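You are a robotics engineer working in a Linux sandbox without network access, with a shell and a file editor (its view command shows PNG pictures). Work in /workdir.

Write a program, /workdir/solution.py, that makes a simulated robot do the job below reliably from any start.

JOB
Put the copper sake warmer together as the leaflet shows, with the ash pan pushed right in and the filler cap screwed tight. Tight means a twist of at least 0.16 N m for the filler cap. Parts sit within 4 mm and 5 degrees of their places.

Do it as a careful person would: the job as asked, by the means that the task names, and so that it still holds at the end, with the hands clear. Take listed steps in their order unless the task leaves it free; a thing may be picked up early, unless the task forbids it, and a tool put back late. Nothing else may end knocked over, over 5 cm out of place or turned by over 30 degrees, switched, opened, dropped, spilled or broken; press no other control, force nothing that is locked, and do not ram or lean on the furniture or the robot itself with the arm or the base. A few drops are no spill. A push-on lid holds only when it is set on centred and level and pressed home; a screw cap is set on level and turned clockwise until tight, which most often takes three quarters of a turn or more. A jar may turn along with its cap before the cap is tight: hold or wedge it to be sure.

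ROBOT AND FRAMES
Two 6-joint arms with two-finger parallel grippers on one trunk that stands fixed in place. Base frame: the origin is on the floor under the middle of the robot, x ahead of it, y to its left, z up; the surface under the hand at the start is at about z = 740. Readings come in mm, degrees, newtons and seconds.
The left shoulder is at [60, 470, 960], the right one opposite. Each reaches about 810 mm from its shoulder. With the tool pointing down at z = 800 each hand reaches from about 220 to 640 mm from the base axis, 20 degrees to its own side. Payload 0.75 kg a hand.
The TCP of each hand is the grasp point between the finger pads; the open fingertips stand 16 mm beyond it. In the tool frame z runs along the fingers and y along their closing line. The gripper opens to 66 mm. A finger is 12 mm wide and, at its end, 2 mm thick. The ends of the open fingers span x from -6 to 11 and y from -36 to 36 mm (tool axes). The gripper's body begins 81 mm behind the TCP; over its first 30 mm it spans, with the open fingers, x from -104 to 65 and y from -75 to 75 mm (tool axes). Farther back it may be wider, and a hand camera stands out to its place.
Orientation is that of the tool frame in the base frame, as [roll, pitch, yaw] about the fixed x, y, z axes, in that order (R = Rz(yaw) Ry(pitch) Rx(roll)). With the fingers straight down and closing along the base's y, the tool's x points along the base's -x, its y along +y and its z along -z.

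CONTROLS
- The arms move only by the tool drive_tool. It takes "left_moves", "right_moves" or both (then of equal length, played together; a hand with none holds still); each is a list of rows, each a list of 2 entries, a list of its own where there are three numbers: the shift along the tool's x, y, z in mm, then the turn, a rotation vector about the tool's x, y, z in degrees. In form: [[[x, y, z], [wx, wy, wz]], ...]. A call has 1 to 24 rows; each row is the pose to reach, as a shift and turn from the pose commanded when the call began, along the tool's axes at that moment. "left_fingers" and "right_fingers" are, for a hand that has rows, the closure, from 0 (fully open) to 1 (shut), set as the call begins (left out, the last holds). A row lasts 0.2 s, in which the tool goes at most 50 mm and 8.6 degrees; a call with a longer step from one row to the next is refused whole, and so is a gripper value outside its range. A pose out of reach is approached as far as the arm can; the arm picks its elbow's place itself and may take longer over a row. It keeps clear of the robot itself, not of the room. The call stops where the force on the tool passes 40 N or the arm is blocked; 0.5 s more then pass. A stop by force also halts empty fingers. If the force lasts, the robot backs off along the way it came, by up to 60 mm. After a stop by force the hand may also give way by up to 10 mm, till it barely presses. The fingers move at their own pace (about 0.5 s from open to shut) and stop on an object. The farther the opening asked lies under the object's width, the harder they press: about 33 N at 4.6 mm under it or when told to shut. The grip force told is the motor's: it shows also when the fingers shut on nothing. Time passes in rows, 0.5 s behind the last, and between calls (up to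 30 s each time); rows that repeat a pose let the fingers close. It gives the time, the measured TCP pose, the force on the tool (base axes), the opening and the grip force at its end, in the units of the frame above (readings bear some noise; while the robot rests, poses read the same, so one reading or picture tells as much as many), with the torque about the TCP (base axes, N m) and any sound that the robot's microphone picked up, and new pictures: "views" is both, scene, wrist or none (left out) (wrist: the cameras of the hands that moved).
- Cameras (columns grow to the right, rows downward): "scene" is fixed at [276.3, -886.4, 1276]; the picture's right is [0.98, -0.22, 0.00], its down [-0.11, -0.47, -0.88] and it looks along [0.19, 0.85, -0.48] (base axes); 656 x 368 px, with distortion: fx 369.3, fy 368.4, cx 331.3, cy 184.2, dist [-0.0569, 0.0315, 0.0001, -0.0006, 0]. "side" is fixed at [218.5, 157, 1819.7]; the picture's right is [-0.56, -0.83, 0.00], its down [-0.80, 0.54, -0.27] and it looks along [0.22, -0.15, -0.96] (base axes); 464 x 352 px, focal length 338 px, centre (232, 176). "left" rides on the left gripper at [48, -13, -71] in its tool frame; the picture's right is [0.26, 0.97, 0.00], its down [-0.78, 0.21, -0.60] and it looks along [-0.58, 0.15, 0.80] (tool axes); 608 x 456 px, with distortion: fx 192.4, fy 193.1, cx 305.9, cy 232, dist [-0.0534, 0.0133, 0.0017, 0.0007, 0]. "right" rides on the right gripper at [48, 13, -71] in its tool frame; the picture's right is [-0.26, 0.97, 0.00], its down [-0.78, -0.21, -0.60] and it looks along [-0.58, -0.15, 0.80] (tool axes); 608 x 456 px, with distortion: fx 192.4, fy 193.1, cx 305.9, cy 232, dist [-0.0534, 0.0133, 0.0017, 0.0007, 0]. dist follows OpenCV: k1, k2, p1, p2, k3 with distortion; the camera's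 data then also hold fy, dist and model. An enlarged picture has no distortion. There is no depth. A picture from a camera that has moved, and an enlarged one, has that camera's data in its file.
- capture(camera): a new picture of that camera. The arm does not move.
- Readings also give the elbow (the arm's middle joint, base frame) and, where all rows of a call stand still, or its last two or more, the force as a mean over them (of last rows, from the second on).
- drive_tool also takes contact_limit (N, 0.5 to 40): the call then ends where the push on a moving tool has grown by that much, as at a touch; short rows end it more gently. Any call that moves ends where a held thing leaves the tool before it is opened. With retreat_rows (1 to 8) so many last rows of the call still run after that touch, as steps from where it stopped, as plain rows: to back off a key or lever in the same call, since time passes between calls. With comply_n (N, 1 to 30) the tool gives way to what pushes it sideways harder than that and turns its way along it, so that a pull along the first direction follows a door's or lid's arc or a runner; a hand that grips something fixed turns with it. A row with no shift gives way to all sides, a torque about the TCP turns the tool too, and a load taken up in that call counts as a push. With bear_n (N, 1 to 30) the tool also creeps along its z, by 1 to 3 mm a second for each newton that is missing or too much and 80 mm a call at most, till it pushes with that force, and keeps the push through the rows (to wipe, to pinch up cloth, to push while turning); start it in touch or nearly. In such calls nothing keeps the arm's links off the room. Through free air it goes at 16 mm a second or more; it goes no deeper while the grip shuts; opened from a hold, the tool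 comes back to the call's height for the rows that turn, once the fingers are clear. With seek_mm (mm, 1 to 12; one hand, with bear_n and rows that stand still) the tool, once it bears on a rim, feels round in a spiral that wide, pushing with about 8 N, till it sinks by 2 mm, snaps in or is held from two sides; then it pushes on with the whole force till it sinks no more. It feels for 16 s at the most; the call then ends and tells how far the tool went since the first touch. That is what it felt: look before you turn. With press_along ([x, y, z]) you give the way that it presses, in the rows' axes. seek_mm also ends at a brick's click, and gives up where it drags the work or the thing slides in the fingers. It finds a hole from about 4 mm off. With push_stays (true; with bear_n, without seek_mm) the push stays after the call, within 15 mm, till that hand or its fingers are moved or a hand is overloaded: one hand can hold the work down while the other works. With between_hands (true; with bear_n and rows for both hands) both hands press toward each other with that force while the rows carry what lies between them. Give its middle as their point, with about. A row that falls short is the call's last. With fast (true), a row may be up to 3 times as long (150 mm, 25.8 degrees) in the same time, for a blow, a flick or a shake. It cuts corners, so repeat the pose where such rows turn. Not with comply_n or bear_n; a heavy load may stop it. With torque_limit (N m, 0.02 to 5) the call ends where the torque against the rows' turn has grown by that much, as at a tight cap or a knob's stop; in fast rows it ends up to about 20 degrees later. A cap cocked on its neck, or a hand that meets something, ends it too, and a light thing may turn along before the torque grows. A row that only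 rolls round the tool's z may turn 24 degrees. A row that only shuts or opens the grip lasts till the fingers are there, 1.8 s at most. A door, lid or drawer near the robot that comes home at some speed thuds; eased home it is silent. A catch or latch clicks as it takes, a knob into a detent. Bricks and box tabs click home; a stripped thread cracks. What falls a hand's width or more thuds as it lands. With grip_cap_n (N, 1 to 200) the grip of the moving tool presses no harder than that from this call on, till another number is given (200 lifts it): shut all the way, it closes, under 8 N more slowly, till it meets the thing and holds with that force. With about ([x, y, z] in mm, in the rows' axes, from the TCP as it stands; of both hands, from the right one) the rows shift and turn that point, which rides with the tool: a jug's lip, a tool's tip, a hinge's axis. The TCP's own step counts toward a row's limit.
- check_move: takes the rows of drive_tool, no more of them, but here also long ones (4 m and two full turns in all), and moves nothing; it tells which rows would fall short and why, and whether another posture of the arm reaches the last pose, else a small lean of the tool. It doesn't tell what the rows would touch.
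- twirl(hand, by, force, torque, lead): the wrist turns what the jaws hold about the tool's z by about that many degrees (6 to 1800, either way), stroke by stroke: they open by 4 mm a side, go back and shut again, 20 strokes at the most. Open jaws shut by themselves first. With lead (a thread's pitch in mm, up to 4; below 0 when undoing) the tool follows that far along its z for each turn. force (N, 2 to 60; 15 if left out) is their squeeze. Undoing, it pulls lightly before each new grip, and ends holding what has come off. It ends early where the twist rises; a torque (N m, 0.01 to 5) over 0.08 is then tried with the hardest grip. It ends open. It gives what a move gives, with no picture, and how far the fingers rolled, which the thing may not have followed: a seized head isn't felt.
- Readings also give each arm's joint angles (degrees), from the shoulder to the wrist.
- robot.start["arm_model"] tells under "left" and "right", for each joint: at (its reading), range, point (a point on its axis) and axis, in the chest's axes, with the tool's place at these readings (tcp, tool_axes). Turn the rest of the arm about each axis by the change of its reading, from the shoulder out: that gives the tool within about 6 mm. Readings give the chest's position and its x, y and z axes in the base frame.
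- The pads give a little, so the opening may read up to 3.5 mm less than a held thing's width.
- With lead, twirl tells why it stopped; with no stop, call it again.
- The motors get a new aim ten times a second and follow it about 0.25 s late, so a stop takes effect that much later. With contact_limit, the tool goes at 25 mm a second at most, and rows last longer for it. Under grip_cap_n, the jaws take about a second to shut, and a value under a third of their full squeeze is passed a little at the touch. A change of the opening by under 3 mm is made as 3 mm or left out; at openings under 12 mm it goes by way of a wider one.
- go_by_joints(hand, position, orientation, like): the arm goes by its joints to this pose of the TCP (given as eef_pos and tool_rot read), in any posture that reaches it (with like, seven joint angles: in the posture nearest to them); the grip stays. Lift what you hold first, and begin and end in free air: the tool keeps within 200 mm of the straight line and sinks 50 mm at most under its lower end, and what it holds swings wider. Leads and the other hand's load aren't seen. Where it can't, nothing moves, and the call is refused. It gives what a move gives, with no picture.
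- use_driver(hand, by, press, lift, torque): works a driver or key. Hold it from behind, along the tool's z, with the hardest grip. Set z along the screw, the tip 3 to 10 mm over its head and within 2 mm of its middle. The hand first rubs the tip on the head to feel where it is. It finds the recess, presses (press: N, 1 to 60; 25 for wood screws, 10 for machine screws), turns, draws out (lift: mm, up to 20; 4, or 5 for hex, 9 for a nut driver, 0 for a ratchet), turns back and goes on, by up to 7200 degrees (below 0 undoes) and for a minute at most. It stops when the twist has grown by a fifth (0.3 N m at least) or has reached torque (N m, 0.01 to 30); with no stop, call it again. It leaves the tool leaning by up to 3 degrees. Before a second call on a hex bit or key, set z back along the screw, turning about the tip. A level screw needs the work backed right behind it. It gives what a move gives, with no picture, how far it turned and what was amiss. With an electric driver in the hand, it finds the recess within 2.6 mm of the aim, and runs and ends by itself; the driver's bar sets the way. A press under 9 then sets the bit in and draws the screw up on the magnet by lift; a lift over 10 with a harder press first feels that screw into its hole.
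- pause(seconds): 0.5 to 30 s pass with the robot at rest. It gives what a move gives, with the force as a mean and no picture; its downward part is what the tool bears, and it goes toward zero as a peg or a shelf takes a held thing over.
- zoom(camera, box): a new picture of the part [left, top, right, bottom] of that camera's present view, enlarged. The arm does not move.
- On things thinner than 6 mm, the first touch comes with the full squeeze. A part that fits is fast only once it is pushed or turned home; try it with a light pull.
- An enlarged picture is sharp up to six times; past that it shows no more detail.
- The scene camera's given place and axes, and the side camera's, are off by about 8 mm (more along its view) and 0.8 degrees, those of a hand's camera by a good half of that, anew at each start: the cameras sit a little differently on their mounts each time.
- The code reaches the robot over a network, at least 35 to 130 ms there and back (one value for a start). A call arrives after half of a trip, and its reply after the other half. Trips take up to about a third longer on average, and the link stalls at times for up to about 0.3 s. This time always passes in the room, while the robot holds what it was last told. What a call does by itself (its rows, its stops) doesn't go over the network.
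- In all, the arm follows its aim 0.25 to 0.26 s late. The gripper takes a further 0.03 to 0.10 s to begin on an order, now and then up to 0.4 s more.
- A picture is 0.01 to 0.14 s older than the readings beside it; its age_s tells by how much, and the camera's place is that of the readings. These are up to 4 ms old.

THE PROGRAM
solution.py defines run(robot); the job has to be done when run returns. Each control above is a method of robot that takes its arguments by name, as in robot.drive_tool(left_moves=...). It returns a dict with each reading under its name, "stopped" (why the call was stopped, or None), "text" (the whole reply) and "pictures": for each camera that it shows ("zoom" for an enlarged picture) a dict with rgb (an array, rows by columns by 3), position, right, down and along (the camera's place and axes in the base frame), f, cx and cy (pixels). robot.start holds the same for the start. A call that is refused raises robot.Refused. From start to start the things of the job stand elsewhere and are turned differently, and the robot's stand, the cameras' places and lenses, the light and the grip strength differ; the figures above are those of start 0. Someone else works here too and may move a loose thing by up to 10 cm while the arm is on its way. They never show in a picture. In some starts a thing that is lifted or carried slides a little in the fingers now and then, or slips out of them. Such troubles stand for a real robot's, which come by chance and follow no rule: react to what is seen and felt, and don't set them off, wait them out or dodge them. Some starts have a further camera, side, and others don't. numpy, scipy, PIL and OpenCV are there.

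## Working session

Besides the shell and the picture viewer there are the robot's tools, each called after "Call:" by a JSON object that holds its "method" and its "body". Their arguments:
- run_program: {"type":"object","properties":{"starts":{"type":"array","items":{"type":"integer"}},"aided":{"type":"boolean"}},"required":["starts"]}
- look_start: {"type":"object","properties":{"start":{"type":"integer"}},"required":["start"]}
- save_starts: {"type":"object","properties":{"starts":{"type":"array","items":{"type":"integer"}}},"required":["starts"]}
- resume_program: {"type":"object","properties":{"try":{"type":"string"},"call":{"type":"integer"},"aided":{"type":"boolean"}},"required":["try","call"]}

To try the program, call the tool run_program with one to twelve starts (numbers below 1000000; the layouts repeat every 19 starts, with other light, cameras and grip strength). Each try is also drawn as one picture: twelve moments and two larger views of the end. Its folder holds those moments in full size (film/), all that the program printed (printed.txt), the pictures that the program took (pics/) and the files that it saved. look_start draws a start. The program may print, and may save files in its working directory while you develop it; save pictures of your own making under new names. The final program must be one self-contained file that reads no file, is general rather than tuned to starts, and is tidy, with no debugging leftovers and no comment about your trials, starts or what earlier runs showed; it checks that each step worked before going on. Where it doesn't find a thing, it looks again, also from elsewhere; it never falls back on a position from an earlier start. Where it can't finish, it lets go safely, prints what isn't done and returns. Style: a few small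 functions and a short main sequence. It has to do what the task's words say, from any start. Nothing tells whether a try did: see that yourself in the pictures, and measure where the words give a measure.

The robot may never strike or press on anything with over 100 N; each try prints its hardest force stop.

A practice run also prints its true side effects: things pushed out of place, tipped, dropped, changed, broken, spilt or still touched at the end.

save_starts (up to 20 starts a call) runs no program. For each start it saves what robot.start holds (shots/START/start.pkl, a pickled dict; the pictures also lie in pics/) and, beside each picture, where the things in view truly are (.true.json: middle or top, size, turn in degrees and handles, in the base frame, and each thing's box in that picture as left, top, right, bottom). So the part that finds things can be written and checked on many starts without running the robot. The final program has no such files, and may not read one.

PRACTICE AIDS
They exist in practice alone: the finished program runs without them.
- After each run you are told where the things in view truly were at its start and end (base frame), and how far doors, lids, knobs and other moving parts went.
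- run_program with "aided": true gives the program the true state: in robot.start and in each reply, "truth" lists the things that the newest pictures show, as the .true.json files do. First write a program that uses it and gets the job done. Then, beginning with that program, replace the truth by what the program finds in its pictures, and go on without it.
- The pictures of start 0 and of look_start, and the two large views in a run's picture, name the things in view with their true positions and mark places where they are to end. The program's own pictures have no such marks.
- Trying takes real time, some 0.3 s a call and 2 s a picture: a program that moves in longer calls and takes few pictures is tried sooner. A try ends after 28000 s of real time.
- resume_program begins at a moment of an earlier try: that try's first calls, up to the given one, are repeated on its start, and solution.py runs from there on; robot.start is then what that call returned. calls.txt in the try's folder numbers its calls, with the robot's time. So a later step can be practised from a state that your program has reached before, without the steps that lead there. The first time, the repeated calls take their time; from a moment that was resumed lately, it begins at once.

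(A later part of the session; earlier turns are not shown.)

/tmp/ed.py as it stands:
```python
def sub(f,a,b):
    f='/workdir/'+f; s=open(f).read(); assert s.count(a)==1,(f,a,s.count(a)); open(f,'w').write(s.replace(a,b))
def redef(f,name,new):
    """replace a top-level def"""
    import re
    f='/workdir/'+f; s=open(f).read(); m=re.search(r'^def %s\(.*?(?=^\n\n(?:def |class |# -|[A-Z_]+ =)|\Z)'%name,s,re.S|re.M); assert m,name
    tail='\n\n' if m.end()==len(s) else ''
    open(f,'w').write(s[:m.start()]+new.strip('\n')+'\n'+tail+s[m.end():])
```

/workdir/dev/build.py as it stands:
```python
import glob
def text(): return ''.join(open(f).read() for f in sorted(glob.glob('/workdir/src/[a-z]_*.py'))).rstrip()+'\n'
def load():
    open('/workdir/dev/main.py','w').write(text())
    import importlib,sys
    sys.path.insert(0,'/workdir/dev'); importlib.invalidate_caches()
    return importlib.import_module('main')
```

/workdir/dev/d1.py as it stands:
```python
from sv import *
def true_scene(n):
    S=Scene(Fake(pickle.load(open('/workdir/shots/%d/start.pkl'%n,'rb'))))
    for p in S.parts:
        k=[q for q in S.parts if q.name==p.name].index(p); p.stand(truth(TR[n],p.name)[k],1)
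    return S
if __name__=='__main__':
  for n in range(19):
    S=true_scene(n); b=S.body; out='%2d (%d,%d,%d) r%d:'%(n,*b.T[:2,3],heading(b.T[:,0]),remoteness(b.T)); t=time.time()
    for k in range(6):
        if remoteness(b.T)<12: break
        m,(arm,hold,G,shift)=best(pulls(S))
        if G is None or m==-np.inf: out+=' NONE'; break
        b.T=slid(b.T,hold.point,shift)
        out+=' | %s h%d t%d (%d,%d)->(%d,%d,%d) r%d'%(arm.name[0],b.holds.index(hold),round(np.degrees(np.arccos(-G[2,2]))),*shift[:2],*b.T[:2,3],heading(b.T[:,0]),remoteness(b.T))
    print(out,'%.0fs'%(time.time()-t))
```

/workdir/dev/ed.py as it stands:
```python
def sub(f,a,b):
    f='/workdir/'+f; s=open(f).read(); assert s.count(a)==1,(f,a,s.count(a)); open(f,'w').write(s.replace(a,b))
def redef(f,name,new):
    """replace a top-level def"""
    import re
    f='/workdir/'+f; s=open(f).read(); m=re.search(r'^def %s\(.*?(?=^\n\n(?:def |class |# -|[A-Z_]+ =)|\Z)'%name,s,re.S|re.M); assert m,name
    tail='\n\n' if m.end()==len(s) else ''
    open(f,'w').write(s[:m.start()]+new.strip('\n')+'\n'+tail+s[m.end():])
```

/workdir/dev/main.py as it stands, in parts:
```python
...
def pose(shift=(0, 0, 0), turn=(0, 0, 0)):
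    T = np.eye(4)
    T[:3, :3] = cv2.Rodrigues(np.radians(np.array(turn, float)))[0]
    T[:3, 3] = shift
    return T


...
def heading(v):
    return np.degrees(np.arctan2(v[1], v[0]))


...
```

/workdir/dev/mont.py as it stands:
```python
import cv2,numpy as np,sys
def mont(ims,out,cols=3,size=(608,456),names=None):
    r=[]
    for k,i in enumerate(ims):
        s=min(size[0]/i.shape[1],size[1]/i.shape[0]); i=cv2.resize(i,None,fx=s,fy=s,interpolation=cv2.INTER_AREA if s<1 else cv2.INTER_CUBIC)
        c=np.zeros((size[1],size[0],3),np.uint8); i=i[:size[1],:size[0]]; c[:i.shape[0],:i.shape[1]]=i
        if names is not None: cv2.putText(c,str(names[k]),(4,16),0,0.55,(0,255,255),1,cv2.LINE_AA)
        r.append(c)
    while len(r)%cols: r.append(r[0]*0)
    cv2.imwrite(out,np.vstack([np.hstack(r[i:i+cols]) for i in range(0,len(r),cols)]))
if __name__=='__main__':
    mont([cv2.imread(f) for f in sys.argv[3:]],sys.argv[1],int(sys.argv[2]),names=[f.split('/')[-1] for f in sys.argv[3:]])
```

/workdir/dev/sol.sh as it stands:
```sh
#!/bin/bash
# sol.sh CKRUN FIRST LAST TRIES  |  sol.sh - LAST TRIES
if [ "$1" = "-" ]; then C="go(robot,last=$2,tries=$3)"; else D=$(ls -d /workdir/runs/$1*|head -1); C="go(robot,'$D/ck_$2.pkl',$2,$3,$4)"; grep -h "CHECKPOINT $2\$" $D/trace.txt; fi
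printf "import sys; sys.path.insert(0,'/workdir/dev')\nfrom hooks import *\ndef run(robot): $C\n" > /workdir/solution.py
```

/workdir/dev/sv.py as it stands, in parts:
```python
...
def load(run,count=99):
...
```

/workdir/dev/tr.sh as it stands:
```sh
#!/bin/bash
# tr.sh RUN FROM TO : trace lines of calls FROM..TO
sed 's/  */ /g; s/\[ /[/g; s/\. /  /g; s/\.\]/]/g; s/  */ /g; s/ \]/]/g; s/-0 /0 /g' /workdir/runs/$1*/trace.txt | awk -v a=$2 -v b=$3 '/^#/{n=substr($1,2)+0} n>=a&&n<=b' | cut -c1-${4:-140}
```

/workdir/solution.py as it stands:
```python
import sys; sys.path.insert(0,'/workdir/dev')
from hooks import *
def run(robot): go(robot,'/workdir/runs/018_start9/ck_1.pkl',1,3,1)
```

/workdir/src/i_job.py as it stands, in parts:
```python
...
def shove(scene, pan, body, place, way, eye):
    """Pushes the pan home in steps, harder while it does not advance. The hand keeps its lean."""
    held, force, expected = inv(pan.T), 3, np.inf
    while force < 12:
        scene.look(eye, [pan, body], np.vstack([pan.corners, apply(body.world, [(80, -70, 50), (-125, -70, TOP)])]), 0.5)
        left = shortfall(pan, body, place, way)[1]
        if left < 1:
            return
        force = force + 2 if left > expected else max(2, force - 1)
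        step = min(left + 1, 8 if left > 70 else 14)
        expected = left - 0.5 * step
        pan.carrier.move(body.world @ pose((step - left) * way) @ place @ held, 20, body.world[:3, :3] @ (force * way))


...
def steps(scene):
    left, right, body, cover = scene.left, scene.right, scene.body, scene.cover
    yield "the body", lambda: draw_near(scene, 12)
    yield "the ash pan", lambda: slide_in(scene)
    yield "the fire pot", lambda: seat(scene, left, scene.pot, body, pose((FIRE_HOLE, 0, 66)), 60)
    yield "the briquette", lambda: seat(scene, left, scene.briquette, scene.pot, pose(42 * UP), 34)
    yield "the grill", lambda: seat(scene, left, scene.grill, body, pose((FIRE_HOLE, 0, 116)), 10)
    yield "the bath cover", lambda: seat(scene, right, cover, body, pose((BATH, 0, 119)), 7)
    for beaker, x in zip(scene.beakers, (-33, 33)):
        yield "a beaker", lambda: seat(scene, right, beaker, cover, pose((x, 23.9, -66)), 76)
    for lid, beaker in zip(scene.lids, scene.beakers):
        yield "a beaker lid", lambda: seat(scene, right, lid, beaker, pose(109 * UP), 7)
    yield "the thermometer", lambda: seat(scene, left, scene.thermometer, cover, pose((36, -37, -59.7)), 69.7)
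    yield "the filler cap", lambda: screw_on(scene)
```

```bash
cd /workdir; dev/tr.sh 028 168 400 125 | grep -v "see l body hidden" | grep -v "see r body 0.[6-9][0-9] " | awk '{printf "%s%s", ($2=="off"?" | ":"\n"), ($2=="off"? $3" "$5 : $0)}'
```

```text
#168 mv r [1 -1 -119] miss [1.1 -0.2 -0.7 -0.4 -0.4 -0.1] F [-2 -3 2] w65.6 
#170 mv l [10 -5 -57] miss [2 -2.9 2.1 -0.1 0.3 -0.2] F [-4 5 4] w15.4 
#170 line_up ash pan body
#171 see r ash pan 0.88 n359 [0.7 1.2 -0.1 -0.1 -0.1 -0]
#172 see l ash pan 0.82 n120 [0.1 0 0 0 0 -0.2] | 4.0 10.9
#173 mv l [7 1 -2] miss [0.4 -0.2 0.9 -0.6 -0.3 0.2] F [-3 6 3] w15.4 
#174 see r ash pan 0.83 n389 [0 -0.2 0 0 0.1 0.1]
#175 see l ash pan 0.81 n126 [0.1 0 -0.1 0 0 -0.1] | 2.0 3.8
#176 mv l [1 0 -1] miss [-0.7 -1.1 -1 0.1 -0.1 0.2] F [-4 6 3] w15.4 
#177 see r ash pan 0.86 n370 [0.1 0.2 0.1 0 -0.1 -0.1]
#178 see l ash pan 0.79 n126 [0.1 0 -0.1 0 0 -0] | 1.2 2.3
#179 mv l [6 -1 -0] miss [1.8 0.7 0 0.2 -0.3 -0] F [-10 8 5] w15.4  | 1.3 -5.6
#180 see r ash pan 0.69 n310 [0.2 0 -0.2 -0.2 0.1 -0.5] | 0.9 94.1
#181 mv l [7 -4 0] miss [-6.4 1.1 -3.8 0.4 0.6 0.1] F [-12 12 5] w15.4 
#182 see r ash pan 0.68 n319 [-0.7 0.3 1.4 2.6 -0.2 0.8] | 1.1 92.7
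#183 mv l [7 -2 4] miss [-5.1 1.5 -2.7 0.5 0.5 0.1] F [-11 4 -5] w15.4 
#184 see r ash pan 0.68 n305 [0.3 -0.1 0 0 0.1 -0.1] | 0.9 90.4
#185 mv l [7 -2 3] miss [-0.9 1.7 -0.6 0.4 0.3 -0.1] F [-12 8 1] w15.4 
#186 see r ash pan 0.68 n273 [0.5 -0.4 -0.8 -1.3 0 -0.6] | 0.8 83.9
#187 mv l [7 -3 1] miss [-2.6 1.3 -2.2 0.4 0.3 0.1] F [-13 11 5] w15.4 
#188 see r ash pan 0.65 n262 [-0.2 -0.2 0.1 0.5 -0.1 0.1] | 0.8 79.7
#189 mv l [7 -3 2] miss [-4.8 1.6 -4.1 0.6 0.6 0.2] F [-13 10 6] w15.4 
#190 see r ash pan 0.65 n263 [-0.3 0.2 0.7 1.2 -0.2 0.2] | 0.8 77.6
#191 mv l [7 -2 4] miss [-1.1 1.2 -2 0.6 0.3 -0.2] F [-11 6 -5] w15.4 
#192 see r ash pan 0.70 n246 [0.3 -0.4 -0.5 -0.8 0.1 -0.3] | 0.6 72.2
#193 mv l [7 -3 2] miss [-2.4 1 -2.4 0.5 0.3 0.1] F [-14 11 4] w15.4 
#194 see r ash pan 0.69 n259 [0.1 0 0.2 -0.1 0 -0.1] | 0.5 68.1
#195 mv l [12 -5 2] miss [-6 2.3 -5.6 0.8 0.9 -0.1] F [-15 12 4] w15.4 
#196 see r ash pan 0.65 n279 [-0.5 0.1 1.4 2.2 -0.2 0.5] | 0.5 62.0
#197 mv l [12 -3 5] miss [-3.1 1.9 -4.2 0.6 0.5 -0.1] F [-15 9 2] w15.4 
#198 see r ash pan 0.63 n279 [0.5 0 -0.2 -0.4 0 -0.3] | 1.2 53.2
#199 mv l [12 -4 4] miss [-5.3 1.8 -4.1 0.9 0.8 -0.1] F [-17 11 6] w15.4 
#200 see r ash pan 0.66 n260 [0 -0.3 0.3 0.2 -0.3 -0.1] | 1.2 48.2
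#201 mv l [12 -3 4] miss [-1.4 1.2 -3.7 0.7 0.6 0.1] F [-16 10 7] w15.4 
#202 see r ash pan 0.67 n241 [0.4 -0.4 0.1 -0.5 0.1 -0.3] | 1.5 39.7
#203 mv l [11 -4 4] miss [-3.8 1.5 -3.2 0.6 0.5 0.3] F [-19 13 10] w15.4 
#204 see r ash pan 0.71 n217 [0.1 -0.6 -0.2 -0.3 0.1 0.1] | 1.7 32.7
#205 mv l [11 -4 3] miss [-0.1 1.3 -3 0.3 0.4 0.3] F [-18 11 9] w15.4 
#206 see r ash pan 0.70 n161 [-0.1 -0.3 -0.1 -0.6 0.3 0.1] | 1.5 21.9
#207 mv l [11 -4 3] miss [-0.3 1.5 -2.7 0.2 0.6 0.2] F [-17 12 5] w15.4 
#208 see r ash pan 0.72 n132 [-0.1 -0.1 0 -0.3 0.4 0.3] | 1.6 11.2
#209 mv l [9 -4 3] miss [-0.8 0.8 -2.5 0.3 0.6 0.4] F [-16 13 7] w15.4 
#210 see r ash pan 0.68 n117 [-0.7 -0.4 -0.2 -0.2 0.3 0.1] | 1.7 2.8
#211 mv l [1 -1 3] miss [-0.6 0.9 -2.3 0.3 0.6 0.3] F [-1 -6 -5] w15.4 
#212 see r ash pan 0.69 n116 [-0.5 -0.1 -0.2 -0.1 0.2 0.2] | 2.3 2.7
#213 mv l [1 -1 2] miss [-0.1 1.3 -2.4 0.2 0.6 0.1] F [-2 -7 -5] w15.4 
#214 see r ash pan 0.69 n118 [0 0.1 -0.2 -0.3 0.3 0.3] | 2.6 2.0
#215 mv l [0 -1 2] miss [1.3 1.4 -2 -0.1 0.3 0.1] F [-4 -7 -7] w15.4 
#216 see r ash pan 0.77 n86 [-0.4 0.1 0.1 0 0.3 0.1] | 3.9 0.6
#216 leave ash pan body
#217 mv l [0 0 0] miss [-0.1 -0.3 0.1 0 0 0] F [-2 1 -6] w15.4 
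#218 grip 34 -> 34.6
#219 mv l [0 0 45] miss [0.2 0.1 -1.7 0.3 0.2 -0.2] F [1 -1 -8] w34.6 
#220 see l ash pan 0.77 n168 [-1.2 -1.2 0.4 0.2 0 -0.4]
#220 DONE the ash pan [-0.9 -0.83 0.43 0.22 0.02 -0.4]
#220 CHECKPOINT 2
#220 seat left fire pot body
#220 take left fire pot tilt20 hd-15
#221 mv r [0 0 125] miss [-2.1 -1.5 1.7 0.1 0.2 0.3] F [1 2 -6] w65.6 
#222 mv r [-19 -240 34] miss [0.6 -1 1.7 0.8 0 0.1] F [7 6 0] w65.6 
#223 mv r [-20 -239 32] miss [-0.3 0.7 -1.9 0.9 0.1 -0.1] F [-6 0 -5] w65.6 
#223 mv r [-38 -479 68] miss [-0.3 0.7 -1.9 0.9 0.1 -0.1] F [-6 0 -5] w65.6 
#224 grip 66 -> 65.9
#225 mv l [0 0 160] miss [-1.9 0.1 1 -0.3 0.1 0] F [3 -2 -6] w65.9 
#226 mv l [128 190 -1] miss [2.1 -0.9 -1.5 -0.4 0.4 -0.1] F [-10 4 -2] w65.9 
#227 mv l [-2 1 -97] miss [-0.7 -1.3 -2.2 0 0.5 -0.3] F [1 0 5] w65.9 
#228 see l fire pot 0.73 n218 [-0.8 -0.4 0.1 0.1 0.2 -0]
#229 mv l [1 0 -40] miss [-0.7 -0.8 1.1 0.2 -0.2 0.2] F [1 -1 5] w65.9 
#230 see l fire pot 0.76 n217 [-0.7 0.1 0.5 0 0.1 -0]
#231 mv l [0 1 -20] miss [-0.4 0.8 0.6 -0.2 0.1 0.1] F [1 -1 4] w65.9 
#232 grip 0 -> 54.4
#233 mv l [0 0 60] miss [-2.1 1.3 -6.2 0.2 0.5 -0] F [3 -2 -11] w54.4 
#234 see l fire pot 0.74 n201 [0.7 0.1 0.6 -0.5 -0.5 -0]
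#234 carry fire pot
#235 mv l [0 0 103] miss [0.1 0.9 0.3 0 -0.1 0.1] F [3 -1 -10] w54.4 
#236 mv l [-43 -217 -6] miss [1.4 1.6 -0.5 0.8 -0.2 -0.1] F [-14 12 -6] w54.4 
#237 see l fire pot 0.70 n200 [-0.3 0.2 0 0 0.2 0]
#237 see l body 0.80 n269 [-0.4 0.9 0.2 -0.1 0 -0.2]
#237 line_up fire pot body
#238 see l fire pot 0.79 n147 [0 0 0.3 0 -0.1 -0]
#238 see l body 0.96 n65 [0 0 0.1 0 0 -0] | 2.5 24.8
#239 mv l [-1 -1 -15] miss [-1.2 0.5 0.9 0.2 0 0] F [4 -3 1] w54.4 
#240 see l fire pot 0.78 n175 [0 0 0 0 0 0]
#240 see l body 0.96 n63 [-0.3 0.1 0.1 0 0 -0] | 0.6 11.1
#241 mv l [0 0 -7] miss [0.8 0 2.9 -0.2 -0.1 -0] F [2 -2 1] w54.4 
#242 see l fire pot 0.75 n190 [0 0 0 0 0 0]
#242 see l body 0.96 n65 [0.1 0.1 0.2 0 0 -0] | 1.7 7.7
#243 mv l [-1 0 -5] miss [0.3 0.3 -0.2 -0.2 -0.3 0.1] F [9 -8 -2] w54.4 
#244 see l fire pot 0.74 n201 [0 0 0 0 0 0]
#244 see l body 0.96 n63 [0.1 -0.1 0.1 0 0 -0] | 1.5 3.1
#245 mv l [-1 0 -1] miss [-0.1 0.5 0.3 -0.1 -0.1 0.1] F [12 -10 -3] w54.4 
#246 see l fire pot 0.75 n201 [0 0 0 0 0 -0]
#246 see l body 0.97 n60 [0 0 0.1 0 0 -0] | 0.9 3.0
#247 mv l [-1 0 -1] miss [-0.3 0.7 0.6 -0.1 -0.1 0.1] F [5 -4 -5] w54.4 
#248 see l fire pot 0.74 n201 [0 0 0 0 0 0]
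#248 see l body 0.97 n60 [0 0 0 0 0 -0] | 0.8 3.1
#249 mv l [-1 0 -7] miss [-1.6 1.6 -6 0.7 0.8 -0.2] F [1 -1 2] w54.1  | 3.6 -10.0
#250 mv l [2 -2 -52] miss [0.1 -0.6 2 -0.1 0 -0.4] F [4 -3 8] w53.8 
#250 leave fire pot body
#251 mv l [0 0 0] miss [-0.1 0 0 0 0 -0] F [2 -1 3] w53.8 
#252 grip 66 -> 65.9
#253 mv l [0 0 45] miss [1.3 -1 4.8 -0.2 -0.5 -0.1] F [3 -3 -6] w65.9 
#254 see l fire pot 0.84 n140 [-0.3 -0.6 0.7 0 0.6 0]
#254 DONE the fire pot [-0.25 -0.46 0.68 0.02 0.56 -0]
#254 CHECKPOINT 3
#254 seat left briquette fire pot
#254 take left briquette tilt20 hd-30
#255 grip 60 -> 59.8
#256 mv l [0 0 44] miss [0.5 -0.2 0.9 -0.2 -0.3 0] F [1 -2 -5] w59.8 
#257 mv l [-87 237 -1] miss [-3.6 0.1 2.3 -1 0 -0] F [8 -4 1] w59.8 
#258 mv l [4 0 -131] miss [0 0.3 -0.3 0.1 0.3 0.1] F [1 -1 5] w59.8 
#259 see l briquette 0.81 n129 [0.5 -0.3 0 -0.1 -0.2 0]
#260 mv l [1 -1 -41] miss [0.2 -0.7 -0.4 0.4 0.1 -0] F [1 0 4] w59.8 
#261 see l briquette 0.85 n129 [0.1 -0.1 0.3 0 -0.1 0]
#262 mv l [-1 1 -17] miss [0 1 1 -0.3 0.2 0] F [1 -1 5] w59.8 
#263 grip 0 -> 42.2
#264 mv l [0 0 60] miss [1.3 1.1 0.8 0 -0.8 0.5] F [1 -1 -10] w42.2 
#265 see l briquette 0.88 n110 [0.3 0.7 0.2 -0.2 -0.1 -0]
#265 carry briquette
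#266 mv l [0 0 100] miss [-0.1 -0.2 0.5 0.1 -0.1 -0.4] F [3 -1 -6] w42.2 
#267 mv l [81 -236 6] miss [1.8 0.4 -5.2 0.3 0.4 0.1] F [-13 11 -3] w42.2 
#268 see l briquette 0.80 n111 [-0.2 0.2 0 0.2 0.1 0]
#268 see l fire pot 0.84 n81 [-0.2 0.3 0.3 0.1 -0.1 -0]
#268 line_up briquette fire pot
#269 see l briquette 0.84 n92 [0 0 0.2 -0.1 -0.1 -0]
#269 see l fire pot 0.86 n81 [0 0.1 -0.1 0.1 0 -0] | 1.9 19.7
#270 mv l [-2 0 -12] miss [0.2 0.9 -2.5 0.5 0.2 0.1] F [17 -14 0] w42.2 
#271 see l briquette 0.82 n111 [0 0 0 0 0 0]
#271 see l fire pot 0.89 n75 [0.2 -0.2 0.1 0 0.1 -0] | 1.3 5.5
#272 mv l [-1 -1 -3] miss [0.5 0.2 2.4 0.1 -0.1 -0.1] F [13 -12 0] w42.2 
#273 see l briquette 0.83 n111 [0 0 0 0 0 0]
#273 see l fire pot 0.89 n76 [0 0.1 0 0 0 -0] | 1.4 5.1
#274 mv l [-1 0 -3] miss [-1.6 -0.4 -2.9 -0.2 0.2 -0] F [12 -11 -3] w42.2 
#275 see l briquette 0.83 n87 [-0.1 0.1 0 0.1 0.1 0]
#275 see l fire pot 0.88 n61 [0.1 0.1 0 0.1 0.1 -0] | 1.4 -0.1
#276 mv l [1 1 3] miss [0.6 0 2.9 -0.4 -0.1 0] F [1 -1 -7] w42.2 
#277 see l briquette 0.83 n111 [0 0 0 0 0 0]
#277 see l fire pot 0.89 n75 [-0.2 0.1 0 0 0 -0] | 1.8 5.8
#278 mv l [-2 1 -3] miss [0.4 2 -0.3 0.2 -0.1 0] F [16 -13 -1] w42.2 
#279 see l briquette 0.84 n111 [0 0 0 0 0 -0]
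#279 see l fire pot 0.92 n67 [0.1 -0.1 0.1 0 0.1 0] | 2.3 2.3
#280 mv l [-1 -2 0] miss [0.3 -0.3 3.6 -0.1 -0.5 0] F [-2 2 -2] w42.2 
#281 see l briquette 0.85 n106 [0 0 0 0 0 0]
#281 see l fire pot 0.89 n76 [-0.1 0 0 0 0 0] | 1.9 6.6
#282 mv l [-1 1 -4] miss [-0.3 -0.4 1.8 -0.2 -0.1 0] F [-1 1 3] w42.2 
#283 see l briquette 0.81 n111 [0 0 0 0 0 0]
#283 see l fire pot 0.90 n76 [-0.1 0 -0.1 0 -0.1 0] | 1.2 4.5
#284 mv l [-1 1 -2] miss [-0.7 0.4 1.8 0.2 0.1 0.1] F [4 -2 -4] w42.2 
#285 see l briquette 0.84 n111 [0 0 0 0 0 -0]
#285 see l fire pot 0.90 n74 [0.1 0 0 0 0.1 0] | 0.3 4.4
#286 mv l [0 0 -8] miss [-0.7 0.5 -6.2 0.3 0.5 0.1] F [1 0 3] w42.2  | 1.3 -10.2
#287 mv l [0 0 -26] miss [1.3 -1.1 5.8 -0.3 -0.1 -0.1] F [2 -1 13] w42.2 
#287 leave briquette fire pot
#288 mv l [0 0 0] miss [0 0.1 0.2 -0.1 0 -0] F [-12 10 3] w42.2 
#289 grip 60 -> 60.2
#290 mv l [0 0 45] miss [0.2 -0.6 -0.6 -0.1 -0.2 0.1] F [3 -2 -6] w60.2 
#291 see l briquette 0.86 n79 [0.8 -0.5 4.2 0.4 -0.3 0]
#291 DONE the briquette [0.66 -0.42 4.07 0.38 -0.25 -0]
#291 CHECKPOINT 4
#292 mv l [0 0 32] miss [0.6 -1.5 2.6 -0.3 -0.3 0.1] F [1 1 -5] w60.2 
#293 mv l [-202 397 67] miss [-3.4 -0.4 -1.6 -0.9 -0.5 -0.1] F [8 0 3] w60.2 
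```

```bash
cd /workdir; python dev/mont.py /tmp/m.jpg 2 runs/028_start9/ov/{216,220,248,285}.jpg; cd dev; python - <<'E'
from ed import *
sub('src/i_job.py','pose(42 * UP), 34)','pose(46 * UP), 30)')
sub('src/i_job.py','''        force = force + 2 if left > expected else max(2, force - 1)
        step = min(left + 1, 8 if left > 70 else 14)
        expected = left - 0.5 * step
''','''        force = force + 2 if left > expected else max(4, force - 1)
        step = min(left + 4, 9 if left > 70 else 16)
        expected = left - 0.4 * min(step, left)
''')
E
cd ..; dev/sol.sh 028 4 5 1
```

```text
#291 CHECKPOINT 4
```

View /tmp/m.jpg

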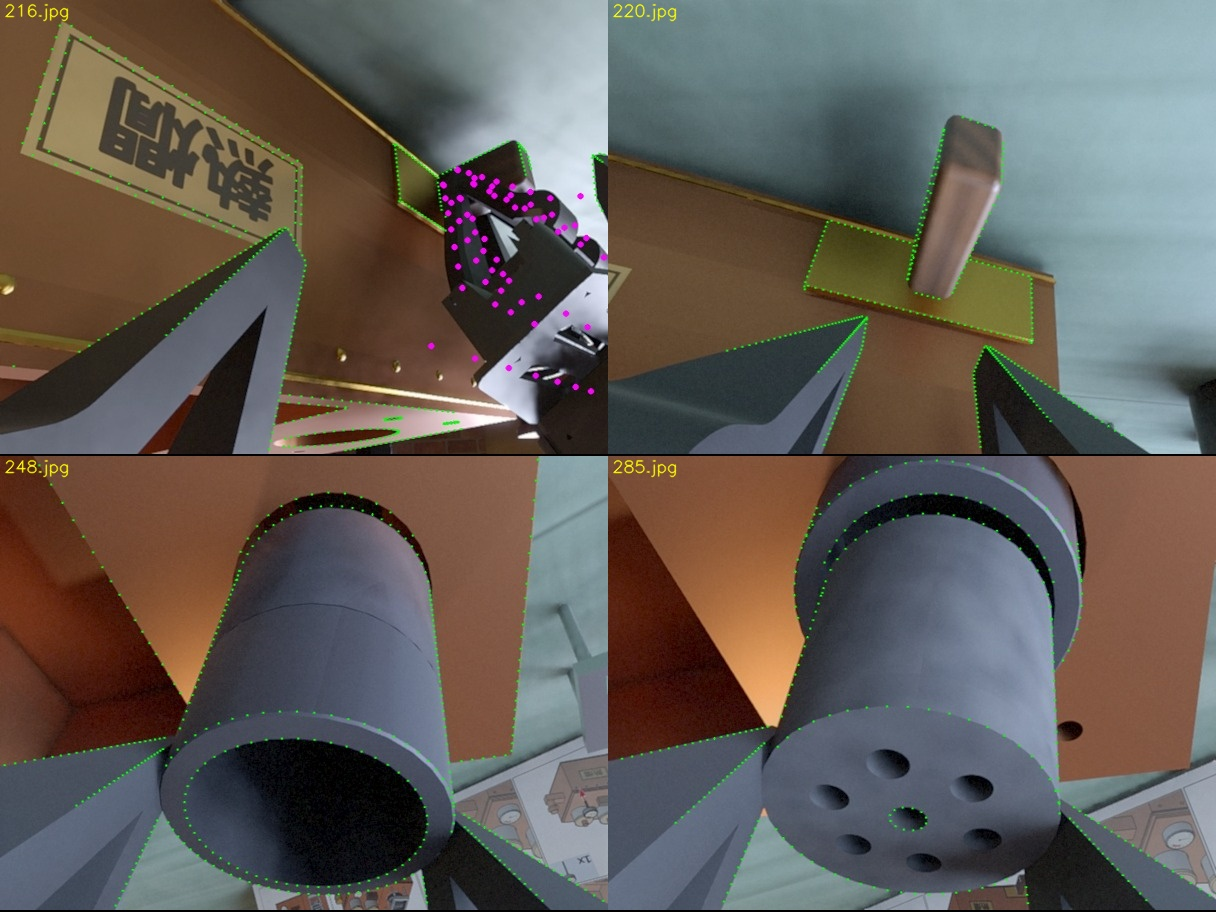

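Call:
{"method": "resume_program", "body": {"try": "028_start9", "call": 291}}

```text
start 9: the program ran to its end; ended at 435 s after 11 calls; force stops 0; side effects: kd grill is still touched; picture: runs/029_start9/film.png
truly, at the start (base frame, mm): copper warmer body middle [570.0, -40.0, 809.0], turned -89.0 degrees; ash pan middle [446.0, 184.0, 755.0], turned -87.0 degrees; iron fire pot middle [544.0, 289.0, 778.0], turned -88.0 degrees; charcoal briquette middle [418.0, 310.0, 763.0], turned -64.0 degrees; snack grill middle [643.0, 192.0, 772.0], turned -3.0 degrees; bath cover middle [504.0, -390.0, 757.0], turned -94.0 degrees; tin beaker middle [630.0, -258.0, 798.0], turned -92.0 degrees; beaker lid middle [368.0, -43.0, 754.0], turned -89.0 degrees; tin beaker middle [643.0, -327.0, 798.0], turned -97.0 degrees; beaker lid middle [453.0, -188.0, 754.0], turned -101.0 degrees; sake thermometer middle [629.0, 354.0, 786.0], turned -90.0 degrees; filler cap middle [421.0, 61.0, 749.0], turned -90.0 degrees
truly, at the end (base frame, mm): copper warmer body middle [471.0, -18.0, 809.0], turned -107.0 degrees; ash pan middle [457.0, 90.0, 768.0], turned -107.0 degrees; iron fire pot middle [500.0, 76.0, 844.0], turned -123.0 degrees; charcoal briquette middle [500.0, 75.0, 875.0], turned -81.0 degrees; snack grill middle [650.0, 183.0, 772.0], turned -3.0 degrees; bath cover middle [504.0, -390.0, 757.0], turned -94.0 degrees; tin beaker middle [630.0, -258.0, 798.0], turned -92.0 degrees; beaker lid middle [283.0, -98.0, 754.0], turned -89.0 degrees; tin beaker middle [643.0, -327.0, 798.0], turned -97.0 degrees; beaker lid middle [464.0, -239.0, 754.0], turned -101.0 degrees; sake thermometer middle [629.0, 354.0, 786.0], turned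 -90.0 degrees; filler cap middle [324.0, -159.0, 749.0], turned -105.0 degrees; sake warmer leaflet middle [839.0, 7.0, 873.0], turned -79.0 degrees
setback 4 the fingers missed the grill
FAILED Setback('the fingers missed the grill')
```

```bash
cd /workdir; dev/tr.sh 029 0 400 125; python dev/mont.py /tmp/m.jpg 2 runs/029_start9/ov/*.jpg
```

```text
#291 seat left grill body
#291 take left grill tilt30 hd0
#292 grip 37 -> 37.1
#293 mv l [0 0 29] miss [-1.5 -1.1 2.5 0 0 0.2] F [2 -2 -5] w37.1 
#294 mv l [133 110 -3] miss [-0.2 -2.3 -2.1 -0.2 0.1 -0.2] F [-17 10 -4] w37.1 
#295 mv l [0 2 -108] miss [0.4 0.8 0 0 0.2 0] F [0 -1 5] w37.1 
#296 see l grill 0.64 n382 [0 0.4 0.7 0 0 0]
#297 mv l [1 0 -41] miss [0 0.6 -0.7 0.2 0 0.2] F [1 -1 5] w37.1 
#298 see l grill 0.69 n276 [0 0.3 0.4 0 0 -0]
#299 mv l [0 0 -14] miss [4.4 -1 8.4 -0.2 -1 -0.2] F [2 -3 10] w37.4 
#300 mv l [-4 1 -8] miss [4.3 -1 8.1 -0.1 -1.3 -0.6] F [10 -6 13] w37.1 
#301 mv l [-4 1 -8] miss [4.2 -0.9 8 -0.2 -1.2 -0.8] F [0 2 14] w37.1 
#302 grip 0 -> 0.0
#302 SETBACK the fingers missed the grill
#302 File "/workdir/dev/main.py", line 939, in pick_up
 take(scene, arm, part, part.hold, grasp)
 ~~~~^^^^^^^^^^^^^^^^^^^^^^^^^^^^^^^^^^^^
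 File "/workdir/dev/hooks.py", line 62, in g
 say(name,*[x.name for x in a if hasattr(x,'name')],*['tilt%.0f hd%.0f'%(np.degrees(np.arccos(-x[2,2])),heading(x[:3,1])-90) 
 ~^^^^^^^^
 File "/workdir/dev/main.py", line 926, in take
 raise Setback(f"the fingers missed the {part.name}")
main.Setback: the fingers missed the grill
```

View /tmp/m.jpg

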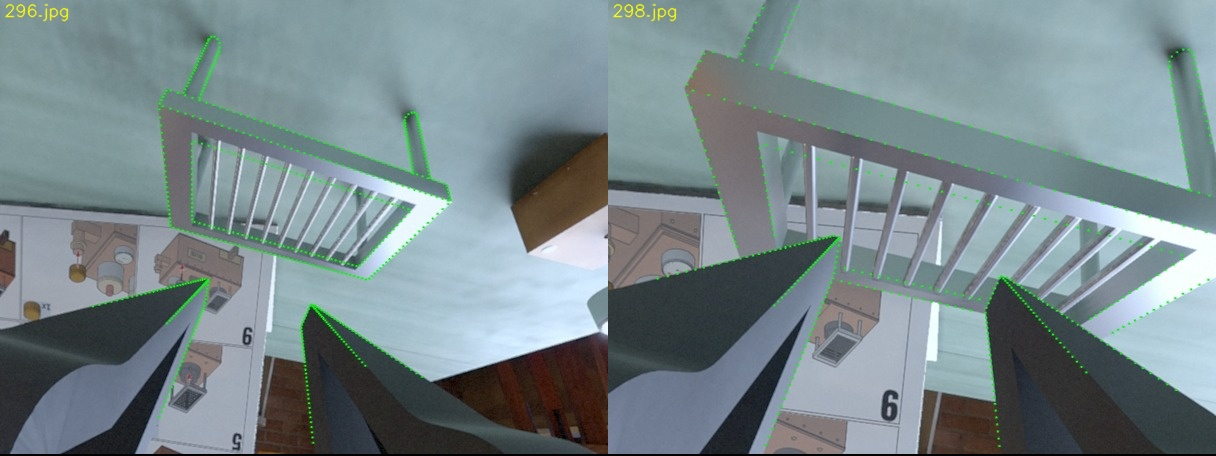

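```bash
cd /workdir/dev; cat d2.py | head -50; cat > /tmp/q.py <<'E'
import sys; sys.path.insert(0,'/workdir/dev')
from dbg import *
TR=pickle.load(open('/workdir/truth19.pkl','rb'))
for k in range(19):
    t=[t for t in TR[k] if 'grill' in t['name']][0]; th=[t for t in TR[k] if 'therm' in t['name']][0]; p=[t for t in TR[k] if 'fire pot' in t['name']][0]
    d=np.array(t['centre'][:2])-[60,470]
    print(k,t['centre'][:2],t['yaw'],'dist %.0f dir %.0f'%(norm(d),heading(d)),'therm',th['centre'][:2])
E
python /tmp/q.py
```

```text
from d1 import *
def true(n):
    S=true_scene(n)
    for p in S.parts: p.found=True
    return S
def feas(S):
    out=[]
    def seat(scene,arm,part,host,place,depth,tilts=TILTS):
        goals=[host.world@place@t for t in part.turns]
        e,c=choose_grasp(S,arm,part,goals,(depth+25)*UP if np.isscalar(depth) else depth,tilts)
        if e==-np.inf:
            M.set_aside(S,part,pan_lane(S.body.world)); out.append('ASIDE'); e,c=choose_grasp(S,arm,part,goals,(depth+25)*UP,tilts)
        out.append('%s:%s'%(part.name[:2],'NONE' if e==-np.inf else '%.0f/t%.0f%s'%(-e,np.degrees(np.arccos(-c[1][2,2])),'*'*part.holds.index(c[0]))))
        part.put(host.world@place,[1]*6,host)
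    M.seat=seat
    M.slide_in=lambda S:seat(S,S.left,S.pan,S.body,pose((FIRE_HOLE,-47.4,12.6)),S.body.world[:3,:3]@[0,-115,0])
    M.screw_on=lambda S:seat(S,S.right,S.cap,S.body,pose((NECK,0,127)),11,[0])
    for k,(n,f) in enumerate(M.steps(S)):
        if k: f()
    return ' '.join(out)
def fake_moves(S):
    log=[]
    def pick_up(scene,arm,part,goals,hover,tilts=TILTS):
        e,(part.hold,G)=choose_grasp(scene,arm,part,goals,hover,tilts); part.carrier=arm; part.T=inv(G); log.append(arm.name[0]+part.name[:2]+'%d'%round(np.degrees(np.arccos(-G[2,2]))))
    def put_down(scene,part,goals):
        arm=part.carrier
        part.stand(best((comfort(scene, arm, g @ inv(part.T), part.hold.opening, part, 25*UP), g) for g in goals)[1],1)
    def pull(scene,arm,hold,grasp,shift):
        S.body.T=slid(S.body.T,hold.point,shift); log.append('%s%d'%(arm.name[0].upper(),S.body.holds.index(hold)))
    M.pick_up=pick_up; M.put_down=put_down; M.pull=pull
    return log
if __name__=='__main__':
  for n in range(19):
    S=true(n); log=fake_moves(S); t=time.time(); M.draw_near(S,12)
    f=feas(S); print(n,'(%d,%d,%d)'%(*S.body.T[:2,3],heading(S.body.T[:,0])),','.join(log),' '.join(x for x in f.split() if x[:2] in('gr','ba','AS','th') or 'NONE' in x))
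0 [594.0, 175.0] 5.0 dist 610 dir -29 therm [629.0, 354.0]
1 [697.0, 223.0] 25.0 dist 683 dir -21 therm [629.0, 354.0]
2 [739.0, 222.0] 12.0 dist 723 dir -20 therm [629.0, 354.0]
3 [702.0, 308.0] 10.0 dist 662 dir -14 therm [629.0, 454.0]
4 [715.0, 158.0] 28.0 dist 726 dir -25 therm [629.0, 354.0]
5 [648.0, 306.0] 7.0 dist 610 dir -16 therm [629.0, 454.0]
6 [713.0, 225.0] 39.0 dist 697 dir -21 therm [629.0, 354.0]
7 [747.0, 316.0] -14.0 dist 704 dir -13 therm [629.0, 454.0]
8 [613.0, 108.0] 4.0 dist 661 dir -33 therm [629.0, 254.0]
9 [643.0, 192.0] -3.0 dist 646 dir -25 therm [629.0, 354.0]
10 [638.0, 354.0] 3.0 dist 590 dir -11 therm [629.0, 454.0]
11 [706.0, 211.0] -25.0 dist 696 dir -22 therm [629.0, 354.0]
12 [729.0, 125.0] 2.0 dist 753 dir -27 therm [629.0, 354.0]
13 [671.0, 320.0] 5.0 dist 629 dir -14 therm [629.0, 454.0]
14 [690.0, 204.0] 18.0 dist 684 dir -23 therm [629.0, 354.0]
15 [684.0, 188.0] 5.0 dist 685 dir -24 therm [629.0, 354.0]
16 [649.0, 168.0] -7.0 dist 662 dir -27 therm [629.0, 354.0]
17 [639.0, 253.0] -14.0 dist 618 dir -21 therm [629.0, 354.0]
18 [653.0, 243.0] 4.0 dist 635 dir -21 therm [629.0, 354.0]
```

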